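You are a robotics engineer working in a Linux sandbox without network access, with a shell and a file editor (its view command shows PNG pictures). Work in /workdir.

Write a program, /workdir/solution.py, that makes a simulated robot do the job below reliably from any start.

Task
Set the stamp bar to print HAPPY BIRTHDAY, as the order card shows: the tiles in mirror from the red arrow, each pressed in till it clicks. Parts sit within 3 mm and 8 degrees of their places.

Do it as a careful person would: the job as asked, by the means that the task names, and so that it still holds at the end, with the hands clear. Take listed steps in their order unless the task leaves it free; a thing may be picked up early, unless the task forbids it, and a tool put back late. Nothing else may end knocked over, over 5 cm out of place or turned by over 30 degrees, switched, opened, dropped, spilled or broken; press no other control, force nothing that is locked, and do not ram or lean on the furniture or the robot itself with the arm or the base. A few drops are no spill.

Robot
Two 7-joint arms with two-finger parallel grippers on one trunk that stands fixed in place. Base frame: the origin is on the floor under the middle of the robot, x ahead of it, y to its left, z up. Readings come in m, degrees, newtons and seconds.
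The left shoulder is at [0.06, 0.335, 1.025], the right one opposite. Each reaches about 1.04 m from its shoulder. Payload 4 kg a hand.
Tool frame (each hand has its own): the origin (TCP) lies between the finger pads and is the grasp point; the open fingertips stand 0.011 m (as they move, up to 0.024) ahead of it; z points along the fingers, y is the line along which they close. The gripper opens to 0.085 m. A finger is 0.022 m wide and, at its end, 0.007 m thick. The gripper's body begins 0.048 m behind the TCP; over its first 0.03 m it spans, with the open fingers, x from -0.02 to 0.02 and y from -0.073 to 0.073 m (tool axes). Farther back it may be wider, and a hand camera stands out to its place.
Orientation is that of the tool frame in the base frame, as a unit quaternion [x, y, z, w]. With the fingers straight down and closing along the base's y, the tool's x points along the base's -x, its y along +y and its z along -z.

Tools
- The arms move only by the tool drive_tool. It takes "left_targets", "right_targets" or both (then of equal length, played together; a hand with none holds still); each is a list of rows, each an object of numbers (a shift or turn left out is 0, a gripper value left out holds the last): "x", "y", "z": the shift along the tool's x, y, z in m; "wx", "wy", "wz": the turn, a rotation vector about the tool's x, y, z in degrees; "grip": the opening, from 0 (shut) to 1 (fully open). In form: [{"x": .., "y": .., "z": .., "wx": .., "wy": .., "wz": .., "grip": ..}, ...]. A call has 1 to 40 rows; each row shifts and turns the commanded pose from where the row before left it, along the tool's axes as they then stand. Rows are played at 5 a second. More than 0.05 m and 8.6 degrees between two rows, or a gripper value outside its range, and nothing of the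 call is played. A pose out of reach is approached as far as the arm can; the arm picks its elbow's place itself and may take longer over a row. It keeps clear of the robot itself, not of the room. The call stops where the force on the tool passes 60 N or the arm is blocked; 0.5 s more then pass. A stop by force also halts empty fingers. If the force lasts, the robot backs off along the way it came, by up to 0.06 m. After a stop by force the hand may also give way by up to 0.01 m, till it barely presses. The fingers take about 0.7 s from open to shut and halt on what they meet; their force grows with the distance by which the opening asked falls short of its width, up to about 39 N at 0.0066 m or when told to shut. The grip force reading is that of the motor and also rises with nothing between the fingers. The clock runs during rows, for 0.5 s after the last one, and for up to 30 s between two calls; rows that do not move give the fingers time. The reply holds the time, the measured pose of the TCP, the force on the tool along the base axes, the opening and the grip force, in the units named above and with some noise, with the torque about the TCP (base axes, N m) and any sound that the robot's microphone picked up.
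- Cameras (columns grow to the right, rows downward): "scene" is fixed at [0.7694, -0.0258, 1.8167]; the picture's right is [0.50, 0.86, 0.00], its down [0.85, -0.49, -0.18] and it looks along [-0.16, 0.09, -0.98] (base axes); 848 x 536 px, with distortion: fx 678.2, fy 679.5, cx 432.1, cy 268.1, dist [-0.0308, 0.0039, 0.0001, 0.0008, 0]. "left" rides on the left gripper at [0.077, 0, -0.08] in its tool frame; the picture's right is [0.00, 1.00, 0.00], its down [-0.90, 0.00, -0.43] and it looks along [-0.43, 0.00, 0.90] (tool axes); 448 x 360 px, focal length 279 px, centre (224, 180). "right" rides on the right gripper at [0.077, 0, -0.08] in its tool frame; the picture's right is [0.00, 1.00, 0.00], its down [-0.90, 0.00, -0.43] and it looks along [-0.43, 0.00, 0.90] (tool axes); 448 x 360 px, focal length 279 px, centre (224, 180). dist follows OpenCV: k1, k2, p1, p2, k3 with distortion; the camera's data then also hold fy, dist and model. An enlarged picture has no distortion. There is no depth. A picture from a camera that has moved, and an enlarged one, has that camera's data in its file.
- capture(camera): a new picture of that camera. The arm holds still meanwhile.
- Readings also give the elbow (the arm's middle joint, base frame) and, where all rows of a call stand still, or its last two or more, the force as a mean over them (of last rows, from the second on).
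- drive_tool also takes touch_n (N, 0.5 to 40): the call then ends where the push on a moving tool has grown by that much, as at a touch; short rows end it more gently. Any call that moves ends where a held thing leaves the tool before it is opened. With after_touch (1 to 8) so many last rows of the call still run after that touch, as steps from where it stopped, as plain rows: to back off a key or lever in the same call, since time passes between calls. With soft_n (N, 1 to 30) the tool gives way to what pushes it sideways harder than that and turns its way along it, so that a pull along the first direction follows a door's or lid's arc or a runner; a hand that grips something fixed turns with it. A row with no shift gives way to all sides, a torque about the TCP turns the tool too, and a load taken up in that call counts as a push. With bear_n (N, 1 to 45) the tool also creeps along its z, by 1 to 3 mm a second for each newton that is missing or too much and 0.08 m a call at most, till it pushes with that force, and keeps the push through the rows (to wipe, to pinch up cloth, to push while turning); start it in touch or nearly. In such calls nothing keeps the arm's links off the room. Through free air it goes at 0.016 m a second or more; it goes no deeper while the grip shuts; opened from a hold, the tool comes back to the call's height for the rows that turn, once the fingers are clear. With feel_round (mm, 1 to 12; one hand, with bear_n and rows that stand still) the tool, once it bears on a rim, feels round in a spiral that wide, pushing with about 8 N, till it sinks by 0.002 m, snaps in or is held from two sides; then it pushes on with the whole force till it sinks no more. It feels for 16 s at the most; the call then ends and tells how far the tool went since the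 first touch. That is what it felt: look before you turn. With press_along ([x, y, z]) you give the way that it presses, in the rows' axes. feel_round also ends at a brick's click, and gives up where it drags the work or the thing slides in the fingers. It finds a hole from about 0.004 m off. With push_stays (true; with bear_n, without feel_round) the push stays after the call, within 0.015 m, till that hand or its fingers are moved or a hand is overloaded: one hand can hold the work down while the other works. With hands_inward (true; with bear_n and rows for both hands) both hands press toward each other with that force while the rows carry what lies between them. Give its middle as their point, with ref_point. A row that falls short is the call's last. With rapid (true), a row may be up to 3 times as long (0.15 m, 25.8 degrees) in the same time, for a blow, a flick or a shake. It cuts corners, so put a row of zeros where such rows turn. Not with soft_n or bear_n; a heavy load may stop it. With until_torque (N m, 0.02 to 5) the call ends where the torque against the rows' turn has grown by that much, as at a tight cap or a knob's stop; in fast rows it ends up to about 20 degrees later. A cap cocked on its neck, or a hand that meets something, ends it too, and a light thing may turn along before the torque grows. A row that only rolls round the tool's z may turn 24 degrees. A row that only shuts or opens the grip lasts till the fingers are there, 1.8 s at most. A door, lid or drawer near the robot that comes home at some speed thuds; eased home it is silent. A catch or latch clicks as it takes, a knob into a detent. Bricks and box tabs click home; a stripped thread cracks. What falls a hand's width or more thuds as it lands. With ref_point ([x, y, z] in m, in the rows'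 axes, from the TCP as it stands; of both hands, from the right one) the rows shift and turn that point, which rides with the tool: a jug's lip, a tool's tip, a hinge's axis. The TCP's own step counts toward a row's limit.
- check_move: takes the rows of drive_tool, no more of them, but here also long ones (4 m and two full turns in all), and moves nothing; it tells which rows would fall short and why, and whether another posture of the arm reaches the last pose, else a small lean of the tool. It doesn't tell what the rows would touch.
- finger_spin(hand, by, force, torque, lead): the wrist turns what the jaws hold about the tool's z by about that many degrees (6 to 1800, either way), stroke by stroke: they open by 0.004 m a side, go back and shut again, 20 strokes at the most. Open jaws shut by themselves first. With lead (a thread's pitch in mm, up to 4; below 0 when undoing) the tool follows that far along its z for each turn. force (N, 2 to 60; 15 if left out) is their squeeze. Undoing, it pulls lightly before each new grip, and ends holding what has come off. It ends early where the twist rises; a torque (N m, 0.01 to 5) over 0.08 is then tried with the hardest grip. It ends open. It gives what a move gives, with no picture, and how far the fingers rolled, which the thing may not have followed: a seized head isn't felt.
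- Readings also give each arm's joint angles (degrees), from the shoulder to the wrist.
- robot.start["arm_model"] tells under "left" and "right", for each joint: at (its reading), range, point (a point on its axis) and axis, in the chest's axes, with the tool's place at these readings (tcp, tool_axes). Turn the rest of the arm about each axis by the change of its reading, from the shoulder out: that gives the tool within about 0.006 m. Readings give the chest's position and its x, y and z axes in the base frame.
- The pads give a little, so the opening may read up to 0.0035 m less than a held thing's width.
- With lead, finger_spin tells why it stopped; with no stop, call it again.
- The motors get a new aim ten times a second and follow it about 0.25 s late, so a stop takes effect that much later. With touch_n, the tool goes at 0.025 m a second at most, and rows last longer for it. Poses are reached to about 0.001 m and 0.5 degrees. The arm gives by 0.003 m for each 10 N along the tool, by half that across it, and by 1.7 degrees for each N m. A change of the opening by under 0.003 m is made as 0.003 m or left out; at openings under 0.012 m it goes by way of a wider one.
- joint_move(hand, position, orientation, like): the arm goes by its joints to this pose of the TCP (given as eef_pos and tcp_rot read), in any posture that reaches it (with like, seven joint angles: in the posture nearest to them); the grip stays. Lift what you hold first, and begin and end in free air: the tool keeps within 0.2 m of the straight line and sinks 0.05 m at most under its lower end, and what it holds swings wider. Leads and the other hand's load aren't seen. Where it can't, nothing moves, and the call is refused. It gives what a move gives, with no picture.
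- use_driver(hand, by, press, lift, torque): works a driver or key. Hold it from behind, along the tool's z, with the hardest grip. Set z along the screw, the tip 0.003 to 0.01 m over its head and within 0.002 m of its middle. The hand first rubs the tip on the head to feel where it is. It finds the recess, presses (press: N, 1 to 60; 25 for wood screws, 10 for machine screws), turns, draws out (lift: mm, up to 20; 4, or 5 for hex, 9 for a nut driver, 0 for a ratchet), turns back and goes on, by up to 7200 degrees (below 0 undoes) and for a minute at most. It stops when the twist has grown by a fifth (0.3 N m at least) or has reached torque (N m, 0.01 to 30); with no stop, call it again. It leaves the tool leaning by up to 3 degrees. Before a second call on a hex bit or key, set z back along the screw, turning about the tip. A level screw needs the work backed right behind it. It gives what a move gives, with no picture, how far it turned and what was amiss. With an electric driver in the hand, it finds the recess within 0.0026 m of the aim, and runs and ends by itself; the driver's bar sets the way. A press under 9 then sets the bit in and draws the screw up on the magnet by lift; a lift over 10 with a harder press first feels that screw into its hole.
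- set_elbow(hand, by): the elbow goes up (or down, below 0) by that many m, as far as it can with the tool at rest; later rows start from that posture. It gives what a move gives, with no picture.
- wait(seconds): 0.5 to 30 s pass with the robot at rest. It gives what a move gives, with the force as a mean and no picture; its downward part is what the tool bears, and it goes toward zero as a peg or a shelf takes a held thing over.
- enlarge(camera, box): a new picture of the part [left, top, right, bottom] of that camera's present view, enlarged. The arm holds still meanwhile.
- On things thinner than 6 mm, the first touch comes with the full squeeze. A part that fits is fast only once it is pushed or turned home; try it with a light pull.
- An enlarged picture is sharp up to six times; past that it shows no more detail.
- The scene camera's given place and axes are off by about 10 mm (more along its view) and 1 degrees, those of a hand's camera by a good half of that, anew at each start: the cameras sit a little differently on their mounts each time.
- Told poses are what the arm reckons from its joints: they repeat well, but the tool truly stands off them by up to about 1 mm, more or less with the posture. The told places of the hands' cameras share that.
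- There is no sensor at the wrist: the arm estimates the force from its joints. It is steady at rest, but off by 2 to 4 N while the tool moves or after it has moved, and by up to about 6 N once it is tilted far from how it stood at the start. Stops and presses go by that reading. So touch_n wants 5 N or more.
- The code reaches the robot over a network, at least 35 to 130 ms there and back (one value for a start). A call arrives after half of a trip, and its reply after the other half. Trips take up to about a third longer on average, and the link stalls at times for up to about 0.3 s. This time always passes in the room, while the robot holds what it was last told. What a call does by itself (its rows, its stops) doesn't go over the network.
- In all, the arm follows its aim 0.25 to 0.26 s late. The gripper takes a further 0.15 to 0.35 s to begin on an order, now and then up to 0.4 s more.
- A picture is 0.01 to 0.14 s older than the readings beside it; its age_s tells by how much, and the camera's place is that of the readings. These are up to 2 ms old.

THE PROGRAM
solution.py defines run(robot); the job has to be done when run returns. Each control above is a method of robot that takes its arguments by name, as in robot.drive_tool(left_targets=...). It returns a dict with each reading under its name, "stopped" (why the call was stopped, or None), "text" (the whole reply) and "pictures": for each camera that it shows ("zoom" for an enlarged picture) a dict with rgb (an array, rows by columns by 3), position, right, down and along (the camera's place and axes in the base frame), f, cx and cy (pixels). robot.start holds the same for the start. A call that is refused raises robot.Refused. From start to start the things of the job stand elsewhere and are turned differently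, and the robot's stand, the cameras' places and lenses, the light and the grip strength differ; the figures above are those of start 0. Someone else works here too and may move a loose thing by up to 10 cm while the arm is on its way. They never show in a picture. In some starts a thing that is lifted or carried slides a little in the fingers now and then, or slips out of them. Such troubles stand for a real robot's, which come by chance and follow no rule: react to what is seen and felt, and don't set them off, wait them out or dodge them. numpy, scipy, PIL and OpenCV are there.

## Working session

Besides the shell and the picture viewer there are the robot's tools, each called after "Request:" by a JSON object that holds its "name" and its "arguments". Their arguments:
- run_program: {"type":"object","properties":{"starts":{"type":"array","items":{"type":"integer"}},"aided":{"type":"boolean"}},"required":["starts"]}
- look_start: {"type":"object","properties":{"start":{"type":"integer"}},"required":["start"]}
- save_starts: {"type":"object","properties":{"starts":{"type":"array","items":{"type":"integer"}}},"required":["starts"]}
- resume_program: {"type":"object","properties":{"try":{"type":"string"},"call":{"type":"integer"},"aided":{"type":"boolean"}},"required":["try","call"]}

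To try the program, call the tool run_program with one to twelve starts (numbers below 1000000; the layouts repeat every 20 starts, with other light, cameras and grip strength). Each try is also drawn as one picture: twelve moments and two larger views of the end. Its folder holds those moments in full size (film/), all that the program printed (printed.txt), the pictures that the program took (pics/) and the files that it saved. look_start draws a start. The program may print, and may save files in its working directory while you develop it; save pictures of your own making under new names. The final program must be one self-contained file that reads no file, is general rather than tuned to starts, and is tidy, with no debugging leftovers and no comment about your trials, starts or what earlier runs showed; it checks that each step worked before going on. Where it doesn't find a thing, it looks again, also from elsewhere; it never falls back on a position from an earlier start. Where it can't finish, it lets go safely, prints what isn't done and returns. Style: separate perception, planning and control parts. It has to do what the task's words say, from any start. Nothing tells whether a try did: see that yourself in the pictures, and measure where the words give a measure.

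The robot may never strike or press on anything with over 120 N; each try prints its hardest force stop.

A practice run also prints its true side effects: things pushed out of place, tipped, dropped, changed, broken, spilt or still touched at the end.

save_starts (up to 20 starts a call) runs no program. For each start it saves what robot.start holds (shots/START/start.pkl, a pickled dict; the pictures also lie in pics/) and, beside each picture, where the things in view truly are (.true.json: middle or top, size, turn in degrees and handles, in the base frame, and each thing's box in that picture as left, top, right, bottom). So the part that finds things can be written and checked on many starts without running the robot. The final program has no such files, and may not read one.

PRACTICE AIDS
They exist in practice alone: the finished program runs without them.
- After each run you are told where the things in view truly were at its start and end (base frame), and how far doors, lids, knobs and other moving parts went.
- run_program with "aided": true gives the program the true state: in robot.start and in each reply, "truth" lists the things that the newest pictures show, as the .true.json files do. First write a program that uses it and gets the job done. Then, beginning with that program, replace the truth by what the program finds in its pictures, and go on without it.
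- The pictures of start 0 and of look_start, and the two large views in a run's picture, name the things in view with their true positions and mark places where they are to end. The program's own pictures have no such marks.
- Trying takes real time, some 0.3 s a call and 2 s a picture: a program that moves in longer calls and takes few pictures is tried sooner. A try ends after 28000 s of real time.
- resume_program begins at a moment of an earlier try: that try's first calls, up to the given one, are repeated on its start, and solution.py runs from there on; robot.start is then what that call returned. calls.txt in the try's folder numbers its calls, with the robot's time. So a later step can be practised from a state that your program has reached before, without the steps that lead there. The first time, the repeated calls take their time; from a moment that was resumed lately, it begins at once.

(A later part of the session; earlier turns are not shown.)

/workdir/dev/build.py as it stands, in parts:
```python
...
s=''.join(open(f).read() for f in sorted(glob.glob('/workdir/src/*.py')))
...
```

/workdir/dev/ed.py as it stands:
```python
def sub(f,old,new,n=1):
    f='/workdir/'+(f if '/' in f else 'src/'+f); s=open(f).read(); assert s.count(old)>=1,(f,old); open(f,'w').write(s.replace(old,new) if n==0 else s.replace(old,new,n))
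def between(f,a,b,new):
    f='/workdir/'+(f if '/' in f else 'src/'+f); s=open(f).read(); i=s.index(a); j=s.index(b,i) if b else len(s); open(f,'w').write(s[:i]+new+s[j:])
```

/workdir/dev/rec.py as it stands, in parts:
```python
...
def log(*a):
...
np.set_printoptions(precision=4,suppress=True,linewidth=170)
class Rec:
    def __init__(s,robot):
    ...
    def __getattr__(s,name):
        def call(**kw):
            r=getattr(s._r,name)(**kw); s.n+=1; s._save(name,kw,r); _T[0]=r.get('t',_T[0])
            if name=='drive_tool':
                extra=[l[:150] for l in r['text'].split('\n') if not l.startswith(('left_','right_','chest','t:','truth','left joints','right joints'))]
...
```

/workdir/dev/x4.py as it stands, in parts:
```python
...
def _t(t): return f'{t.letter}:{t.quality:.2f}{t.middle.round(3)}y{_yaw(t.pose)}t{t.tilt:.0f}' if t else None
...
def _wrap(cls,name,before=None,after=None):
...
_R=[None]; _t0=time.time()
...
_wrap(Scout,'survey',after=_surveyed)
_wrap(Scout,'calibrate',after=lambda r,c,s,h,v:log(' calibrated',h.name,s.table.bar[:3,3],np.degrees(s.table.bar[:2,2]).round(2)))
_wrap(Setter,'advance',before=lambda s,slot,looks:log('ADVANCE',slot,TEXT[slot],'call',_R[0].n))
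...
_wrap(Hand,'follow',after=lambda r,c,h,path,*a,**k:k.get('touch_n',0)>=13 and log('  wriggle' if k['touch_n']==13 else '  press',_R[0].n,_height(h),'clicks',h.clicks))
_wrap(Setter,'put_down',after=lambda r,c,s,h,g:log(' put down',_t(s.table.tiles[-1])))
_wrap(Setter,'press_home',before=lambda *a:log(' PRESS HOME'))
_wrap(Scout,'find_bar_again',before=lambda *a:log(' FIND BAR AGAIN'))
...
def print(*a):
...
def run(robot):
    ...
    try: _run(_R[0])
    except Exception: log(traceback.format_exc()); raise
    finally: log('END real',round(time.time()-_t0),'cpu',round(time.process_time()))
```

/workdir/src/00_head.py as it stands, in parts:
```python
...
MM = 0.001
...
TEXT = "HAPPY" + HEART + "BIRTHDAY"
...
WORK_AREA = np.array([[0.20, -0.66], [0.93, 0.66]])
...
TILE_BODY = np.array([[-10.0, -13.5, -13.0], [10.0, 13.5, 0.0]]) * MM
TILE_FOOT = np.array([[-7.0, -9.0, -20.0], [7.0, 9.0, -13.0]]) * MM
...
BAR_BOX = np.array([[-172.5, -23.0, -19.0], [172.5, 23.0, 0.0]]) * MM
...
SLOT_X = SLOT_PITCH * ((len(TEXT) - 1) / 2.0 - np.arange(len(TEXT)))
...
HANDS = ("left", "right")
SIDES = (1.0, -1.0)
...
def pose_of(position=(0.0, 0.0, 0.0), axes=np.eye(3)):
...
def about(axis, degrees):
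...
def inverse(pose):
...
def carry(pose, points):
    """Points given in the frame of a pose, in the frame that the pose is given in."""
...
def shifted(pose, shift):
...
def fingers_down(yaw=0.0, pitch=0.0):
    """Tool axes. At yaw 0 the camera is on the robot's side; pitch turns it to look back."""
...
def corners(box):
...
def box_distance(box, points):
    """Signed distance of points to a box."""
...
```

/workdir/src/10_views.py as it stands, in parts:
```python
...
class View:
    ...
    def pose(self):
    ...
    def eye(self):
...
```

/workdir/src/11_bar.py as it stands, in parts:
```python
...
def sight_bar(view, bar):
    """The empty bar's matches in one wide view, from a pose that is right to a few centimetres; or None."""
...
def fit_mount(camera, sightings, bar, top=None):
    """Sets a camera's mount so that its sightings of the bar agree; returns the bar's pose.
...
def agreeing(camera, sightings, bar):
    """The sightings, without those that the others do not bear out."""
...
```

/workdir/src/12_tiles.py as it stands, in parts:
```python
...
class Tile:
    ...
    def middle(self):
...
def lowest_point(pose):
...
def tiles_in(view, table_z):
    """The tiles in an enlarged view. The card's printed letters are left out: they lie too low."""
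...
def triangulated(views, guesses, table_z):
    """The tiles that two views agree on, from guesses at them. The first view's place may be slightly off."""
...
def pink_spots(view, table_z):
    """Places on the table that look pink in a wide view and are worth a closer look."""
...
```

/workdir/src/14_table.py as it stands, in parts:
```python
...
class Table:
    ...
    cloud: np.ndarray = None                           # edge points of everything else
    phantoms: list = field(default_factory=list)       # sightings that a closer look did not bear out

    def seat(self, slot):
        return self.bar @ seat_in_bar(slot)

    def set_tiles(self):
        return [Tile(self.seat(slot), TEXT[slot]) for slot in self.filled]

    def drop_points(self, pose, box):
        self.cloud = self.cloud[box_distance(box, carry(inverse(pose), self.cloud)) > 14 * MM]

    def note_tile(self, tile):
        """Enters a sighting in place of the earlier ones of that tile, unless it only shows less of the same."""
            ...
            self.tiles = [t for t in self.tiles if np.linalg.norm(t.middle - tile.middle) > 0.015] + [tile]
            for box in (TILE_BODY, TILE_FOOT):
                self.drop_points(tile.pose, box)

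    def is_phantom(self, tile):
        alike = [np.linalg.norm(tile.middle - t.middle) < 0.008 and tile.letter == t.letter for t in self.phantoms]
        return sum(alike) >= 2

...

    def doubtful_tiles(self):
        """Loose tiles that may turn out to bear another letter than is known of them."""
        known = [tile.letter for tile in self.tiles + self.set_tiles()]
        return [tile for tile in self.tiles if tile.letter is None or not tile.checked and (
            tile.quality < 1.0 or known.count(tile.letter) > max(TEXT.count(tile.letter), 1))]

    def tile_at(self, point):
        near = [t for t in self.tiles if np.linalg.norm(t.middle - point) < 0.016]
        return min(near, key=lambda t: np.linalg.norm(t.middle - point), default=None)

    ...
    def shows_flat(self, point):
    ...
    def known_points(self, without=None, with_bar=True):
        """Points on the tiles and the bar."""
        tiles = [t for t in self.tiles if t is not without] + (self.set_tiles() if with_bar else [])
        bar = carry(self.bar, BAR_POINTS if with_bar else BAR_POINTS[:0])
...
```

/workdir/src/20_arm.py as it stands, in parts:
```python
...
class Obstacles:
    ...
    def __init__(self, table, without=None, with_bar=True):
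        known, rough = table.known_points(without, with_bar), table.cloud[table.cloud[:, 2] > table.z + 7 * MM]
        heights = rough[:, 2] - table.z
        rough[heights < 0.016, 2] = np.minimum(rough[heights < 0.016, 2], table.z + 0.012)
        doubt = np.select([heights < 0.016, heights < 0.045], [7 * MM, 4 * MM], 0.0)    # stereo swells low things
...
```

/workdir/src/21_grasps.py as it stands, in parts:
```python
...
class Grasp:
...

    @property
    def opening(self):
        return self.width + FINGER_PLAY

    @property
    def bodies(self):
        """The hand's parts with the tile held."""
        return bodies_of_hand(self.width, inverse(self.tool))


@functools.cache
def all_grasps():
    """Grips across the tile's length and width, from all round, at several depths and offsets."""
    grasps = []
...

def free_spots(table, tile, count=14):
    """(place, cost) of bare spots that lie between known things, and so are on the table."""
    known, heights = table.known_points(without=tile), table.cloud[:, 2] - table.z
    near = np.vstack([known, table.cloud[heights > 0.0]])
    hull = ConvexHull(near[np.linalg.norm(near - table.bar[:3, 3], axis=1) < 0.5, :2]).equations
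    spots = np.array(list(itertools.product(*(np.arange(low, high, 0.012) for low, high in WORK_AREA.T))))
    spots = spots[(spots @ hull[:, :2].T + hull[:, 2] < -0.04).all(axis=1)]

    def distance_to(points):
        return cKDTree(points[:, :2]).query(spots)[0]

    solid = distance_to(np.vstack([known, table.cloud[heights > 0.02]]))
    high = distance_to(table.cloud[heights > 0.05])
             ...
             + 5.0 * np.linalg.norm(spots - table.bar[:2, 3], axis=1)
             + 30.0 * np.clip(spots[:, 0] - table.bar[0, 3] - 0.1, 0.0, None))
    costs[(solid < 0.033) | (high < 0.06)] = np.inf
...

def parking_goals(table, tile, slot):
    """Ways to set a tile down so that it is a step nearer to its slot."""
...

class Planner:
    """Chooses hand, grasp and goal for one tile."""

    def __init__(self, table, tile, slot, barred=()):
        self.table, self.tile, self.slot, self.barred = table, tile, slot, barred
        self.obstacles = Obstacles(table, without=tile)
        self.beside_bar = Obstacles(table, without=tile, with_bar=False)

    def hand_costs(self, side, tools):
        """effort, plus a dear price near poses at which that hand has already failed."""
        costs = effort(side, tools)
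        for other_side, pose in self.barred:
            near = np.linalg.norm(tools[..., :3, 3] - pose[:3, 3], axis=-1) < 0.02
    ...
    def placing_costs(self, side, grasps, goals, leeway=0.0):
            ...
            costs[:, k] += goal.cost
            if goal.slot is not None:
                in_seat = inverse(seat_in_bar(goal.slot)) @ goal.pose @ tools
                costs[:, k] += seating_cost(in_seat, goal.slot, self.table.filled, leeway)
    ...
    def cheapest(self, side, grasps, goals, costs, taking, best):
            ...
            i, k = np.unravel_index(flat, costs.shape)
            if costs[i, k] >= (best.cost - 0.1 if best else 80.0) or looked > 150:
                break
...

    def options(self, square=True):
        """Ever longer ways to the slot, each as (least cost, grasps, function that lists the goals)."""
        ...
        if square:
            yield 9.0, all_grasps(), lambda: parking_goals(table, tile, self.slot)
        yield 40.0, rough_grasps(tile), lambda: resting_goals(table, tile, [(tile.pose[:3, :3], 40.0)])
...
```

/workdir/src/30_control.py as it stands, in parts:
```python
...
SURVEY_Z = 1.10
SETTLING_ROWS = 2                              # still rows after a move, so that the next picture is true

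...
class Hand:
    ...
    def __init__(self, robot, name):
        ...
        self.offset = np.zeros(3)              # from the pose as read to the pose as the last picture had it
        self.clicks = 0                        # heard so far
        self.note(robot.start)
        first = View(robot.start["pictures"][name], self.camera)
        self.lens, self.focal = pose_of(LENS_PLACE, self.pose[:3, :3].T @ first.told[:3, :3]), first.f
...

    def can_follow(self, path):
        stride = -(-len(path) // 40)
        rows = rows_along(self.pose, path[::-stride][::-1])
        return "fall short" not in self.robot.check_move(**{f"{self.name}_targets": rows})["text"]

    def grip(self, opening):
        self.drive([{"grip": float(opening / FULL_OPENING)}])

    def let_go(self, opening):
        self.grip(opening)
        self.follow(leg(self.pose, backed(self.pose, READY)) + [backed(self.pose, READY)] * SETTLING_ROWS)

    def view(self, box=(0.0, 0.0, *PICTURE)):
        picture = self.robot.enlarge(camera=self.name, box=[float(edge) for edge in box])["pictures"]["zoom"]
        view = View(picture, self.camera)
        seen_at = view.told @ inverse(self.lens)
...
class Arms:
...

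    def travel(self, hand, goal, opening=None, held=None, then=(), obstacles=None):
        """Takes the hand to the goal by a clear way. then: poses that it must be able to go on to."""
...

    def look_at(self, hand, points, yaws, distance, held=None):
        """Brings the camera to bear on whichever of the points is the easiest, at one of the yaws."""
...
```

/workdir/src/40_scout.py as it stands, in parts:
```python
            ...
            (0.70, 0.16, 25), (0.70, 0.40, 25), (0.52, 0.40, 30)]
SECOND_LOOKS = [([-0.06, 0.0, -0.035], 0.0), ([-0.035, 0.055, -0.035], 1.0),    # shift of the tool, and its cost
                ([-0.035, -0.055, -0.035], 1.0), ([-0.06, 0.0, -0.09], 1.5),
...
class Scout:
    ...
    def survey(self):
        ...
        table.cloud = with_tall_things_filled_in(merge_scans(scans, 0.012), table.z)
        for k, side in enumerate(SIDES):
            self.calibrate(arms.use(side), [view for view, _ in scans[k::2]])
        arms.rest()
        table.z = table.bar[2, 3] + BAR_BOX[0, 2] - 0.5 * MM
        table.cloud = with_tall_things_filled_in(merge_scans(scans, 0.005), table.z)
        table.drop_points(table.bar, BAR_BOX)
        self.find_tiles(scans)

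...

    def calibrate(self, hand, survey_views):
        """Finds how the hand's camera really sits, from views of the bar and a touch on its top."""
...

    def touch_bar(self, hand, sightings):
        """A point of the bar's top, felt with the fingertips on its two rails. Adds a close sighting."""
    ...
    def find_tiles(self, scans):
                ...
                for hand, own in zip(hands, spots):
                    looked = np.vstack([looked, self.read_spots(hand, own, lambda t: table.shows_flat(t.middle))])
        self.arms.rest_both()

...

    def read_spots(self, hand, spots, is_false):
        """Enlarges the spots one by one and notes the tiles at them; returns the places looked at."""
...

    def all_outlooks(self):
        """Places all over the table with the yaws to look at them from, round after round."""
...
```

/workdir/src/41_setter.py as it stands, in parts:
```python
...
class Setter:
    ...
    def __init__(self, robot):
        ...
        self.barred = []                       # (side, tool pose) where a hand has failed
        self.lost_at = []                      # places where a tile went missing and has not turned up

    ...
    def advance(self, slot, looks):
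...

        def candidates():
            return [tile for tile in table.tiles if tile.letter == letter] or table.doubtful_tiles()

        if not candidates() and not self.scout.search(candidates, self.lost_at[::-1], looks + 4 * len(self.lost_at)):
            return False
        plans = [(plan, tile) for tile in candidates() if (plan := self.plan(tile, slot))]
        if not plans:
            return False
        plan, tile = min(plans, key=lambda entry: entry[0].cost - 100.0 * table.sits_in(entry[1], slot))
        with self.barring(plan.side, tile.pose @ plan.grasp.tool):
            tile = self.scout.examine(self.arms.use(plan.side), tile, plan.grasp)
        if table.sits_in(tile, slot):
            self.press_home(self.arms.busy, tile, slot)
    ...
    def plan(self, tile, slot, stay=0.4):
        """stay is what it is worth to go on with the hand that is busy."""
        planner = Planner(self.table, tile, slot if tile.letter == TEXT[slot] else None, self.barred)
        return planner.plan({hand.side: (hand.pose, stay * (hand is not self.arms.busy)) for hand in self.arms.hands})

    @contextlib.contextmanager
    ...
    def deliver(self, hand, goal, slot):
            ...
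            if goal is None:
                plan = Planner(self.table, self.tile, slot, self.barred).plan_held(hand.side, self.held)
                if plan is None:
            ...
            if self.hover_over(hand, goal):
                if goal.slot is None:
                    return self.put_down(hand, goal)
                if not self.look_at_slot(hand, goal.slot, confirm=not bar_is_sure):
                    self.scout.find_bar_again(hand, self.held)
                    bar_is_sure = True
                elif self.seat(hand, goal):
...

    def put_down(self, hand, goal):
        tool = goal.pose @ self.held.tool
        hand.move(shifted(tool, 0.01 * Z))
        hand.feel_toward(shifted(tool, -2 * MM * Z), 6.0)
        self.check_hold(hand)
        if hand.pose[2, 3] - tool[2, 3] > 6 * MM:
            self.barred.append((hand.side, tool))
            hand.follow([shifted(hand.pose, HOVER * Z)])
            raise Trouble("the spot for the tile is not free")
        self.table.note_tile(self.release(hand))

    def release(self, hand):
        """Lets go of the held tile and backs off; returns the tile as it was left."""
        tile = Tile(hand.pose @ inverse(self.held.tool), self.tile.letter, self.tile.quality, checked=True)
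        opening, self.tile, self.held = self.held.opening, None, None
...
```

```bash
cd /workdir/dev; cat > e.py <<'E'
exec(open('/workdir/dev/ed.py').read())
# ---- tiles / table
sub('12_tiles.py','''    @property
    def lowest(self):
        return lowest_point(self.pose)
''','''    @property
    def lowest(self):
        return lowest_point(self.pose)

    @property
    def sure(self):
        return self.checked or self.quality > 0.9

    def touches(self, points):
        """Which of the points may lie on this tile."""
        local = carry(inverse(self.pose), points)
        return np.minimum(box_distance(TILE_BODY, local), box_distance(TILE_FOOT, local)) < 14 * MM
''')
sub('14_table.py','''    phantoms: list = field(default_factory=list)       # sightings that a closer look did not bear out
''','''    phantoms: list = field(default_factory=list)       # sightings that a closer look did not bear out
    ground: list = field(default_factory=list)         # places where a tile has lain
    bad_spots: list = field(default_factory=list)      # places that would not take a tile
''')
sub('14_table.py','''        return [Tile(self.seat(slot), TEXT[slot]) for slot in self.filled]

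    def drop_points(self, pose, box):
        self.cloud = self.cloud[box_distance(box, carry(inverse(pose), self.cloud)) > 14 * MM]
''','''        return [Tile(self.seat(slot), TEXT[slot], checked=True) for slot in self.filled]
''')
sub('14_table.py','''            for box in (TILE_BODY, TILE_FOOT):
                self.drop_points(tile.pose, box)
''','''            if tile.sure:
                self.cloud = self.cloud[~tile.touches(self.cloud)]
                self.ground.append(tile.middle[:2])
''')
between('14_table.py','    def doubtful_tiles','    def tile_at','''    def doubtful_tiles(self):
        """Loose tiles that may turn out to bear another letter than is known of them, the likeliest first."""
        known = [tile.letter for tile in self.tiles + self.set_tiles()]
        blank = [tile for tile in self.tiles if tile.letter is None]
        misread = [tile for tile in self.tiles if tile.letter and not tile.checked and (
            tile.quality < 1.0 or known.count(tile.letter) > max(TEXT.count(tile.letter), 1))]
        return sorted(blank, key=lambda tile: -tile.quality) + sorted(misread, key=lambda tile: tile.quality)

''')
sub('14_table.py','[t for t in self.tiles if t is not without]','[t for t in self.tiles if t.sure and t is not without]')
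sub('20_arm.py','''        heights = rough[:, 2] - table.z
''','''        rough = rough[~without.touches(rough)] if without else rough
        heights = rough[:, 2] - table.z
''')
sub('40_scout.py','''        table.drop_points(table.bar, BAR_BOX)
''','''        table.cloud = table.cloud[box_distance(BAR_BOX, carry(inverse(table.bar), table.cloud)) > 14 * MM]
''')
# ---- free spots
between('21_grasps.py','def free_spots','    def distance_to','''def free_spots(table, tile, count=14):
    """(place, cost) of bare spots that lie among the bar and the tiles' places, and so are on the table."""
    known, heights = table.known_points(without=tile), table.cloud[:, 2] - table.z
    hull = ConvexHull([*table.ground, *carry(table.bar, corners(BAR_BOX))[:, :2]]).equations
    spots = np.array(list(itertools.product(*(np.arange(low, high, 0.012) for low, high in WORK_AREA.T))))
    outside = (spots @ hull[:, :2].T + hull[:, 2]).max(axis=1)
    spots, outside = spots[outside < 0.01], outside[outside < 0.01]

''')
sub('21_grasps.py','''distance_to(np.vstack([known, table.cloud[heights > 0.02]]))''','''distance_to(np.vstack([known, table.cloud[heights > 0.02], *table.bad_spots]))''')
sub('21_grasps.py','''             + 30.0 * np.clip(spots[:, 0] - table.bar[0, 3] - 0.1, 0.0, None))''','''             + 30.0 * np.clip(spots[:, 0] - table.bar[0, 3] - 0.1, 0.0, None) + 200.0 * np.clip(outside + 0.005, 0.0, None))''')
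between('21_grasps.py','def parking_goals','    def hand_costs','''class Planner:
    """Chooses hand, grasp and goal for one tile.

    barred lists (side, tool pose) where a hand has failed; stops, where the tile has been set down before.
    """

    def __init__(self, table, tile, slot, barred=(), stops=()):
        self.table, self.tile, self.slot, self.barred, self.stops = table, tile, slot, barred, stops
        self.obstacles = Obstacles(table, without=tile)
        self.beside_bar = Obstacles(table, without=tile, with_bar=False)

''')
sub('21_grasps.py','''    def options(self, square=True):''','''    def onward_costs(self, poses):
        """What it takes to bring the tile to its slot in one go, from each of these poses on a free spot."""
        grasps, goals, onward = all_grasps(), slot_goals(self.slot), np.full(len(poses), 60.0)
        for side in SIDES:
            costs = self.placing_costs(side, grasps, goals) + [[grasp.cost] for grasp in grasps]
            for i, k in zip(*np.unravel_index(np.argsort(costs, axis=None)[:60], costs.shape)):
                total = costs[i, k] + effort(side, poses @ grasps[i].tool)
                if (total < onward).any():
                    onward = np.minimum(onward, total + self.crowding_at(side, grasps[i], goals[k]))
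        return onward

    def parking_goals(self):
        """Ways to set the tile down so that it is a step nearer to its slot."""
        stances = [(np.eye(3), 8.0)] + [(about(Y, turn), 25.0) for turn in (-90.0, 90.0) if self.tile.tilt > 100.0]
        goals = resting_goals(self.table, self.tile, stances)
        upright = [goal for goal in goals if goal.pose[2, 2] > 0.9]
        if self.slot is not None and upright:
            for goal, cost in zip(upright, self.onward_costs(np.array([goal.pose for goal in upright]))):
                goal.cost += cost
        for goal, stop in itertools.product(goals, self.stops):
            goal.cost += 3.0 + 5.0 * (np.linalg.norm(goal.pose[:2, 3] - stop[:2]) < 0.03)
        return goals

    def options(self, square=True):''')
sub('21_grasps.py','lambda: parking_goals(table, tile, self.slot)','self.parking_goals')
sub('21_grasps.py','(best.cost - 0.1 if best else 80.0)','(best.cost - 0.1 if best else 100.0)')
# ---- scout
sub('40_scout.py','''        for k, side in enumerate(SIDES):
            self.calibrate(arms.use(side), [view for view, _ in scans[k::2]])
''','''        for looks in (3, len(CALIBRATION_LOOKS)):
            bars = [self.calibrate(arms.use(side), [view for view, _ in scans[k::2]], looks) for k, side in enumerate(SIDES)]
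            if np.linalg.norm(bars[0][:2, 3] - bars[1][:2, 3]) < 3 * MM:
                break
''')
between('40_scout.py','    def calibrate(','    def touch_bar','''    def calibrate(self, hand, survey_views, looks):
        """Finds how the hand's camera really sits, from so many looks at the bar and a touch on its top."""
        bar, close = self.table.bar, 0
        sightings = [sighting for view in survey_views if (sighting := sight_bar(view, bar))]
        for yaw, distance in CALIBRATION_LOOKS:
            with contextlib.suppress(Trouble):
                self.arms.look_at(hand, carry(bar, SLOT_X[3:11, None] * X), [hand.side * yaw], distance)
                sightings += filter(None, [sight_bar(hand.view(), bar)])
            if sightings:
                sightings = agreeing(hand.camera, sightings, bar)
                bar = fit_mount(hand.camera, sightings, bar)
            if (close := sum(sighting.view not in survey_views for sighting in sightings)) >= looks:
                break
        if close < 2:
            raise Trouble(f"the {hand.name} camera does not see the bar well enough")
        self.table.bar = bar
        top = self.touch_bar(hand, sightings)
        self.table.bar = fit_mount(hand.camera, sightings, bar, top)
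        return self.table.bar

''')
sub('40_scout.py','SECOND_LOOKS = ','''CALIBRATION_LOOKS = [(180, 0.25), (100, 0.23), (270, 0.25), (330, 0.3), (30, 0.3),      # yaw and distance
                     (225, 0.3), (135, 0.3), (80, 0.3), (290, 0.32)]
SECOND_LOOKS = ''')
sub('40_scout.py','''                    looked = np.vstack([looked, self.read_spots(hand, own, lambda t: table.shows_flat(t.middle))])
''','''                    for place, _, tiles in self.read_spots(hand, own):
                        looked = np.vstack([looked, place])
                        for tile in tiles:
                            if table.tile_at(tile.middle) or not table.shows_flat(tile.middle):
                                table.note_tile(tile)
''')
between('40_scout.py','    def read_spots','    def all_outlooks','''    def read_spots(self, hand, spots):
        """Enlarges the spots one by one: (place, view, the tiles in it that are news)."""
        table, left = self.table, self.table.unexplained(spots)
        while len(left):
            place = left[np.linalg.norm(left - left[0], axis=1) < 0.03].mean(axis=0)
            view = hand.zoom_on(place, 0.10)
            yield place, view, [tile for tile in tiles_in(view, table.z) if table.is_news(tile)]
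            left = table.unexplained(left[1:][np.linalg.norm(left[1:] - place, axis=1) > 0.025])

    def look_over(self, place, yaws, distance=0.27):
        """Notes the tiles round a place, as seen at one of the yaws (of the left hand; the right's in mirror).

        The card's print can pass for tiles in one view, so what is new has to show in a second view too.
        """
        table, busy = self.table, self.arms.busy
        place = np.append(place[:2], table.z + 0.015)
        hand = self.arms.use(busy.side if busy and busy.side * place[1] > -0.1 else np.copysign(1.0, place[1]))
        self.arms.look_at(hand, [place], [hand.side * yaw for yaw in yaws], distance)
        spots = np.vstack([place, pink_spots(hand.view(), table.z)])
        news = [entry for entry in self.read_spots(hand, spots[np.linalg.norm(spots - place, axis=1) < 0.17]) if entry[2]]
        if news:
            self.arms.step_aside(hand, np.mean([spot for spot, _, _ in news], axis=0))
        for _, view, guesses in news:
            if guesses := [tile for tile in guesses if table.is_news(tile)]:
                second = hand.zoom_on(np.mean([tile.middle for tile in guesses], axis=0), 0.10)
                for tile in triangulated([view, second], guesses, table.z):
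                    table.note_tile(tile)

''')
sub('14_table.py','''    def is_phantom(self, tile):
        alike =''','''    def is_news(self, tile):
        """Whether a sighting adds to what is known, and is not one that has twice proved false."""
        if known := self.tile_at(tile.middle):
            return tile.quality > known.quality and not (known.checked and known.letter)
        alike =''')
sub('14_table.py','return sum(alike) >= 2','return sum(alike) < 2 and all(np.linalg.norm(tile.middle - t.middle) > 0.012 for t in self.set_tiles())')
# ---- arms
sub('30_control.py','''SETTLING_ROWS = 2 ''','''EASY_POSTURE = [-45.0, 15.0, -30.0, 90.0, 8.0, 80.0, 10.0]     # joint angles, far from their ends, of an arm at rest
SETTLING_ROWS = 2 ''')
between('30_control.py','    def travel(','    def look_at','''    def way_to(self, hand, goal, then, obstacles, bodies):
        """A clear way that the arm can follow, or None; and whether there were clear ways at all."""
        ways = list(itertools.islice(routes(hand.side, hand.pose, hand.roll, goal, obstacles, bodies, self.wary), 1))
        return None

    def travel(self, hand, goal, opening=None, held=None, then=(), obstacles=None):
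        """Takes the hand to the goal by a clear way. then: poses that it must be able to go on to."""
        obstacles = obstacles or Obstacles(self.table)
        bodies = held.bodies if held else bodies_of_hand(max(hand.opening, opening or 0.0))

        def way_to(goal, then=()):
            ways = routes(hand.side, hand.pose, hand.roll, goal, obstacles, bodies, self.wary)
            return next((way for way in itertools.islice(ways, 8) if hand.can_follow(way + list(then))), None)

        hand.tangled = False
        path = way_to(goal, then)
        if path is None and hand.tangled:
            high = pose_of([0.42, 0.3 * hand.side, SURVEY_Z + 0.06], fingers_down(180.0))
            if way := way_to(high):
                hand.go(way)
                hand.untangle()
                path = way_to(goal, then)
        if path is None:
            raise Trouble(f"the {hand.name} hand finds no way")
        try:
            hand.go(path, opening)
        except Trouble:
            self.wary += held is None or hand.opening > held.width / 2.0
            raise

    def step_aside(self, hand, point):
        """Moves the hand a little, so that its camera sees the point from elsewhere."""
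        obstacles, bodies = Obstacles(self.table), bodies_of_hand(hand.opening)
        tools = np.array([shifted(hand.pose, 0.08 * about(Z, way) @ X) for way in range(0, 360, 45)])
        sights = np.array([carry(inverse(tool @ hand.lens), point) for tool in tools])
        costs = (strain(hand.side, tools) + 10.0 * ((sights[:, :2] / sights[:, 2:] + [0.0, 0.2]) ** 2).sum(axis=1)
                 + [blindness(tool, point, obstacles) for tool in tools])
        costs[obstacles.room(hand.side, tools, bodies) < TRAVEL_ROOM] = np.inf
        if not np.isfinite(costs.min()):
            raise Trouble(f"the {hand.name} hand has no second place to look from")
        self.travel(hand, tools[costs.argmin()], obstacles=obstacles)

''')
between('30_control.py','    def way_to(self','    def travel(','')
between('30_control.py','    def can_follow','    def grip(','''    def can_follow(self, path):
        stride = -(-len(path) // 40)
        rows = rows_along(self.pose, path[::-stride][::-1])
        verdict = self.robot.check_move(**{f"{self.name}_targets": rows})["text"]
        self.tangled |= "fall short" in verdict and "another posture of the arm reaches" in verdict
        return "fall short" not in verdict

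    def untangle(self):
        """Brings the joints back from their ends while the hand, high over the table, stays about where it is."""
        like = np.multiply(EASY_POSTURE, 1.0).tolist()
        with contextlib.suppress(self.robot.Refused):
            self.note(self.robot.joint_move(hand=self.name, position=self.pose[:3, 3].tolist(), like=like,
                                            orientation=Rotation.from_matrix(self.pose[:3, :3]).as_quat().tolist()))

''')
sub('30_control.py','''        self.clicks = 0                        # heard so far
''','''        self.clicks = 0                        # heard so far
        self.tangled = False                   # whether a way was barred only by the arm's present posture
''')
# ---- setter
sub('41_setter.py','''        self.lost_at = [] ''','''        self.stops = {}                        # by slot, where its tile has been set down on the way
        self.lost_at = [] ''')
between('41_setter.py','        def candidates():','        with self.barring','''        def candidates():
            return [tile for tile in table.tiles if tile.letter == letter] or table.doubtful_tiles()

        if not candidates() and not self.scout.search(candidates, self.lost_at[::-1], looks + 4 * len(self.lost_at)):
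            return False
        tiles = candidates()
        plans = ((plan, tile) for tile in tiles if (plan := self.plan(tile, slot)))
        plan, tile = min(plans if tiles[0].letter == letter else itertools.islice(plans, 1), default=(None, None),
                         key=lambda entry: entry[0].cost - 100.0 * table.sits_in(entry[1], slot))
        if plan is None:
            return False
''')
sub('41_setter.py','''        planner = Planner(self.table, tile, slot if tile.letter == TEXT[slot] else None, self.barred)
        return planner.plan({hand.side: (hand.pose, stay * (hand is not self.arms.busy)) for hand in self.arms.hands})
''','''        planner = self.planner(tile, slot if tile.letter == TEXT[slot] else None)
        return planner.plan({hand.side: (hand.pose, stay * (hand is not self.arms.busy)) for hand in self.arms.hands})

    def planner(self, tile, slot):
        return Planner(self.table, tile, slot, self.barred, self.stops.get(slot, ()))
''')
sub('41_setter.py','Planner(self.table, self.tile, slot, self.barred).plan_held','self.planner(self.tile, slot).plan_held')
between('41_setter.py','                if goal.slot is None:\n','                if not self.look_at_slot','''                if goal.slot is None:
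                    if self.put_down(hand, goal):
                        self.stops.setdefault(slot, []).append(goal.pose[:3, 3])
                        return
                el''')
sub('41_setter.py','el                if not self.look_at_slot','elif not self.look_at_slot')
between('41_setter.py','    def put_down','    def release','''    def put_down(self, hand, goal):
        """Lets go of the tile once it is felt to stand on the table; tells whether it did."""
        tool = goal.pose @ self.held.tool
        hand.move(shifted(tool, 0.01 * Z))
        touched = hand.feel_toward(shifted(tool, -8 * MM * Z), 6.0)
        self.check_hold(hand)
        if not touched or hand.pose[2, 3] - tool[2, 3] > 6 * MM:
            self.table.bad_spots.append(goal.pose[:3, 3])
            hand.follow([shifted(hand.pose, HOVER * Z)])
            return False
        self.table.note_tile(self.release(hand))
        return True

''')
sub('30_control.py','like = np.multiply(EASY_POSTURE, 1.0).tolist()\n        ','')
sub('30_control.py','like=like,','like=EASY_POSTURE,')
sub('dev/x4.py',"after=lambda r,c,s,h,v:log(' calibrated'","after=lambda r,c,s,h,*v:log(' calibrated'")
sub('dev/x4.py',"log(' put down',_t(s.table.tiles[-1]))","log(' put down',_t(s.table.tiles[-1]) if r else 'NOT DONE')")
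sub('dev/x4.py',"_wrap(Setter,'press_home'","_wrap(Hand,'untangle',after=lambda r,c,h:log(' UNTANGLE',_R[0].n))\n_wrap(Setter,'press_home'")
sub('dev/x4.py',"    except Exception: log(","    except _Late: log('PRINT TOO LONG'); builtins.print('dev: too long')\n    except Exception: log(")
sub('dev/rec.py',"            if name=='drive_tool':","            if time.time()-_t0>4200: raise _Late()\n            if name=='drive_tool':")
sub('dev/rec.py',"class Rec:","class _Late(BaseException): pass\nclass Rec:")
E
python e.py && sed -n '/def deliver/,/def hover_over/p' ../src/41_setter.py && python -c "from lib import *" && grep -n 'is_phantom\|drop_points' ../src/*.py; cat build.py
```

```text
    def deliver(self, hand, goal, slot):
        """Takes the held tile to the goal, or to the best one that is left if that will not do."""
        bar_is_sure = False
        for _ in range(7):
            if goal is None:
                plan = self.planner(self.tile, slot).plan_held(hand.side, self.held)
                if plan is None:
                    break
                goal = plan.goal
            if self.hover_over(hand, goal):
                if goal.slot is None:
                    if self.put_down(hand, goal):
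                        self.stops.setdefault(slot, []).append(goal.pose[:3, 3])
                        return
                elif not self.look_at_slot(hand, goal.slot, confirm=not bar_is_sure):
                    self.scout.find_bar_again(hand, self.held)
                    bar_is_sure = True
                elif self.seat(hand, goal):
                    return
            goal = None
        raise Trouble("there is no place for the tile in hand")

    def hover_over(self, hand, goal):
"""build.py [extra.py ...]: src/*.py (+ dev extras) -> solution.py"""
import glob,sys
s=''.join(open(f).read() for f in sorted(glob.glob('/workdir/src/*.py')))
for f in sys.argv[1:]: s+='\n'+open(f).read()
open('/workdir/solution.py','w').write(s.rstrip()+'\n')
compile(s,'solution.py','exec'); print(len(s.split('\n')),'lines')
```

```bash
cd /workdir/dev; cat > e.py <<'E'
exec(open('/workdir/dev/ed.py').read())
sub('21_grasps.py','''        for goal, stop in itertools.product(goals, self.stops):
            goal.cost += 3.0 + 5.0 * (np.linalg.norm(goal.pose[:2, 3] - stop[:2]) < 0.03)
''','')
sub('21_grasps.py','''            if goal.slot is not None:
                in_seat =''','''            if goal.slot is None:
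                costs[:, k] += sum(3.0 + 5.0 * (np.linalg.norm(goal.pose[:3, 3] - stop) < 0.03) for stop in self.stops)
            else:
                in_seat =''')
sub('41_setter.py','self.stops.get(slot, ()))','self.stops.get(slot, [])[-4:])')
E
python e.py; ls ../runs/011_start4/*.pkl | tr '\n' ' '
cat > restore.py <<'E'
def restore(setter,path):
    d=pickle.load(open(path,'rb')); T=setter.table
    T.bar,T.z,T.cloud,T.filled=d['bar'],d['z'],d['cloud'],set(d['filled'])
    for h,(m,c) in zip(setter.arms.hands,d['cams']): h.camera.mount,h.camera.cast=m,c
    for p,l,q in d['tiles']: T.note_tile(Tile(p,l,q))
    return T
E
cat > x5.py <<'E'
def _run(robot):
    s=Setter(robot); T=restore(s,'/workdir/runs/011_start4/state434.pkl')
    hand=s.arms.use(1.0); log(robot.start['left_joint angles'],hand.pose[:3,3],hand.opening)
    g=min(all_grasps(),key=lambda g:np.linalg.norm(inverse(g.tool)[:3,3]-np.array([1.3,0,14.2])*MM)+abs(np.degrees(np.arctan2(inverse(g.tool)[0,2],-inverse(g.tool)[2,2]))+10)*.001+abs(g.width-.027))
    s.held=g; s.tile=Tile(hand.pose@inverse(g.tool),'H',1.1)
    _wrap(Hand,'note',after=lambda r,c,h,rep:log('   joints',rep['left_joint angles'],rep['left_eef_pos'],rep['text'][:100].replace('\n',' ')))
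    for turn in (0,1):
        goal=slot_goals(10)[turn]; tool=goal.place(T)@g.tool; log(turn,strain(1.0,tool))
        if np.isfinite(strain(1.0,tool)):
            try: s.arms.travel(hand,hovering(tool,True),held=g,then=[tool]); log('arrived'); break
            except Trouble as t: log(t)
E
cd ..; python dev/build.py dev/rec.py dev/x4.py dev/restore.py dev/x5.py
```

```text
../runs/011_start4/rec0.pkl ../runs/011_start4/rec1.pkl ../runs/011_start4/rec2.pkl ../runs/011_start4/rec3.pkl ../runs/011_start4/rec4.pkl ../runs/011_start4/state.pkl ../runs/011_start4/state434.pkl 2554 lines
```

Request:
{"name": "resume_program", "arguments": {"try": "runs/011_start4", "call": 378, "aided": true}}

```text
start 4: the program crashed; ended at 430 s after 0 calls; force stops 0; side effects: ms glyph is still touched; picture: runs/012_start4/film.png
truly, at the start (base frame, m): stamp bar middle [0.434, -0.07, 0.771], turned -123.0 degrees; stamp tile middle [0.45, 0.118, 0.771], turned 139.0 degrees; stamp tile middle [0.581, 0.347, 0.771], turned -123.0 degrees; stamp tile middle [0.44, -0.491, 0.771], turned -7.0 degrees; stamp tile middle [0.487, -0.501, 0.771], turned 103.0 degrees; stamp tile middle [0.34, -0.47, 0.771], turned -161.0 degrees; stamp tile middle [0.388, -0.479, 0.771], turned 172.0 degrees; stamp tile middle [0.473, 0.355, 0.771], turned 133.0 degrees; stamp tile middle [0.339, 0.181, 0.771], turned -149.0 degrees; stamp tile middle [0.539, -0.258, 0.771], turned 134.0 degrees; stamp tile middle [0.541, -0.455, 0.771], turned 114.0 degrees; stamp tile middle [0.375, 0.357, 0.771], turned -158.0 degrees; stamp tile middle [0.333, 0.251, 0.771], turned 10.0 degrees; stamp tile middle [0.57, 0.289, 0.771], turned 128.0 degrees; stamp tile middle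 [0.606, -0.342, 0.771], turned 111.0 degrees; spray bottle trigger middle [0.678, -0.408, 0.985], turned to -0.0 degrees (shut 0.0, open 20.0)
truly, at the end (base frame, m): stamp bar middle [0.436, -0.072, 0.771], turned -122.0 degrees; stamp tile middle [0.36, -0.19, 0.785], turned -123.0 degrees; stamp tile middle [0.372, -0.172, 0.785], turned -122.0 degrees; stamp tile middle [0.395, -0.135, 0.785], turned -123.0 degrees; stamp tile middle [0.384, -0.154, 0.785], turned -122.0 degrees; stamp tile middle [0.34, -0.47, 0.771], turned -161.0 degrees; stamp tile middle [0.418, -0.099, 0.785], turned -122.0 degrees; stamp tile middle [0.43, -0.081, 0.785], turned -122.0 degrees; stamp tile middle [0.442, -0.063, 0.785], turned -122.0 degrees; stamp tile middle [0.453, -0.044, 0.785], turned -122.0 degrees; stamp tile middle [0.465, -0.026, 0.785], turned -122.0 degrees; stamp tile middle [0.379, 0.359, 0.809], turned -158.0 degrees; stamp tile middle [0.333, 0.251, 0.771], turned 10.0 degrees; stamp tile middle [0.57, 0.289, 0.771], turned 128.0 degrees; stamp tile middle [0.407, -0.117, 0.785], turned -122.0 degrees; stamp tile middle [0.45, 0.215, 0.777], turned -90.0 degrees
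truly, parts that move: spray bottle trigger turns from 0 (shut) to 20 (open) degrees: -0 at the start, -0 to -0 on the way, -0 at the end; turntable plate turns from 0 (shut) to 360 (open) degrees: -0 at the start, -0 to -0 on the way, -0 at the end
Traceback (most recent call last):
  File "solution.py", line 2531, in run
    try: _run(_R[0])
         ~~~~^^^^^^^
  File "solution.py", line 2544, in _run
    s=Setter(robot); T=restore(s,'/workdir/runs/011_start4/state434.pkl')
  File "solution.py", line 2491, in g
    c=time.process_time(); r=f(*a,**k)
                             ~^^^^^^^^
  File "solution.py", line 2176, in __init__
    self.arms = Arms(robot, self.table)
                ~~~~^^^^^^^^^^^^^^^^^^^
  File "solution.py", line 1813, in __init__
    self.hands = [Hand(robot, name) for name in HANDS]
                  ~~~~^^^^^^^^^^^^^
  File "solution.py", line 1705, in __init__
    first = View(robot.start["pictures"][name], self.camera)
                 ~~~~~~~~~~~~~~~~~~~~~~~^^^^^^
KeyError: 'left'
```

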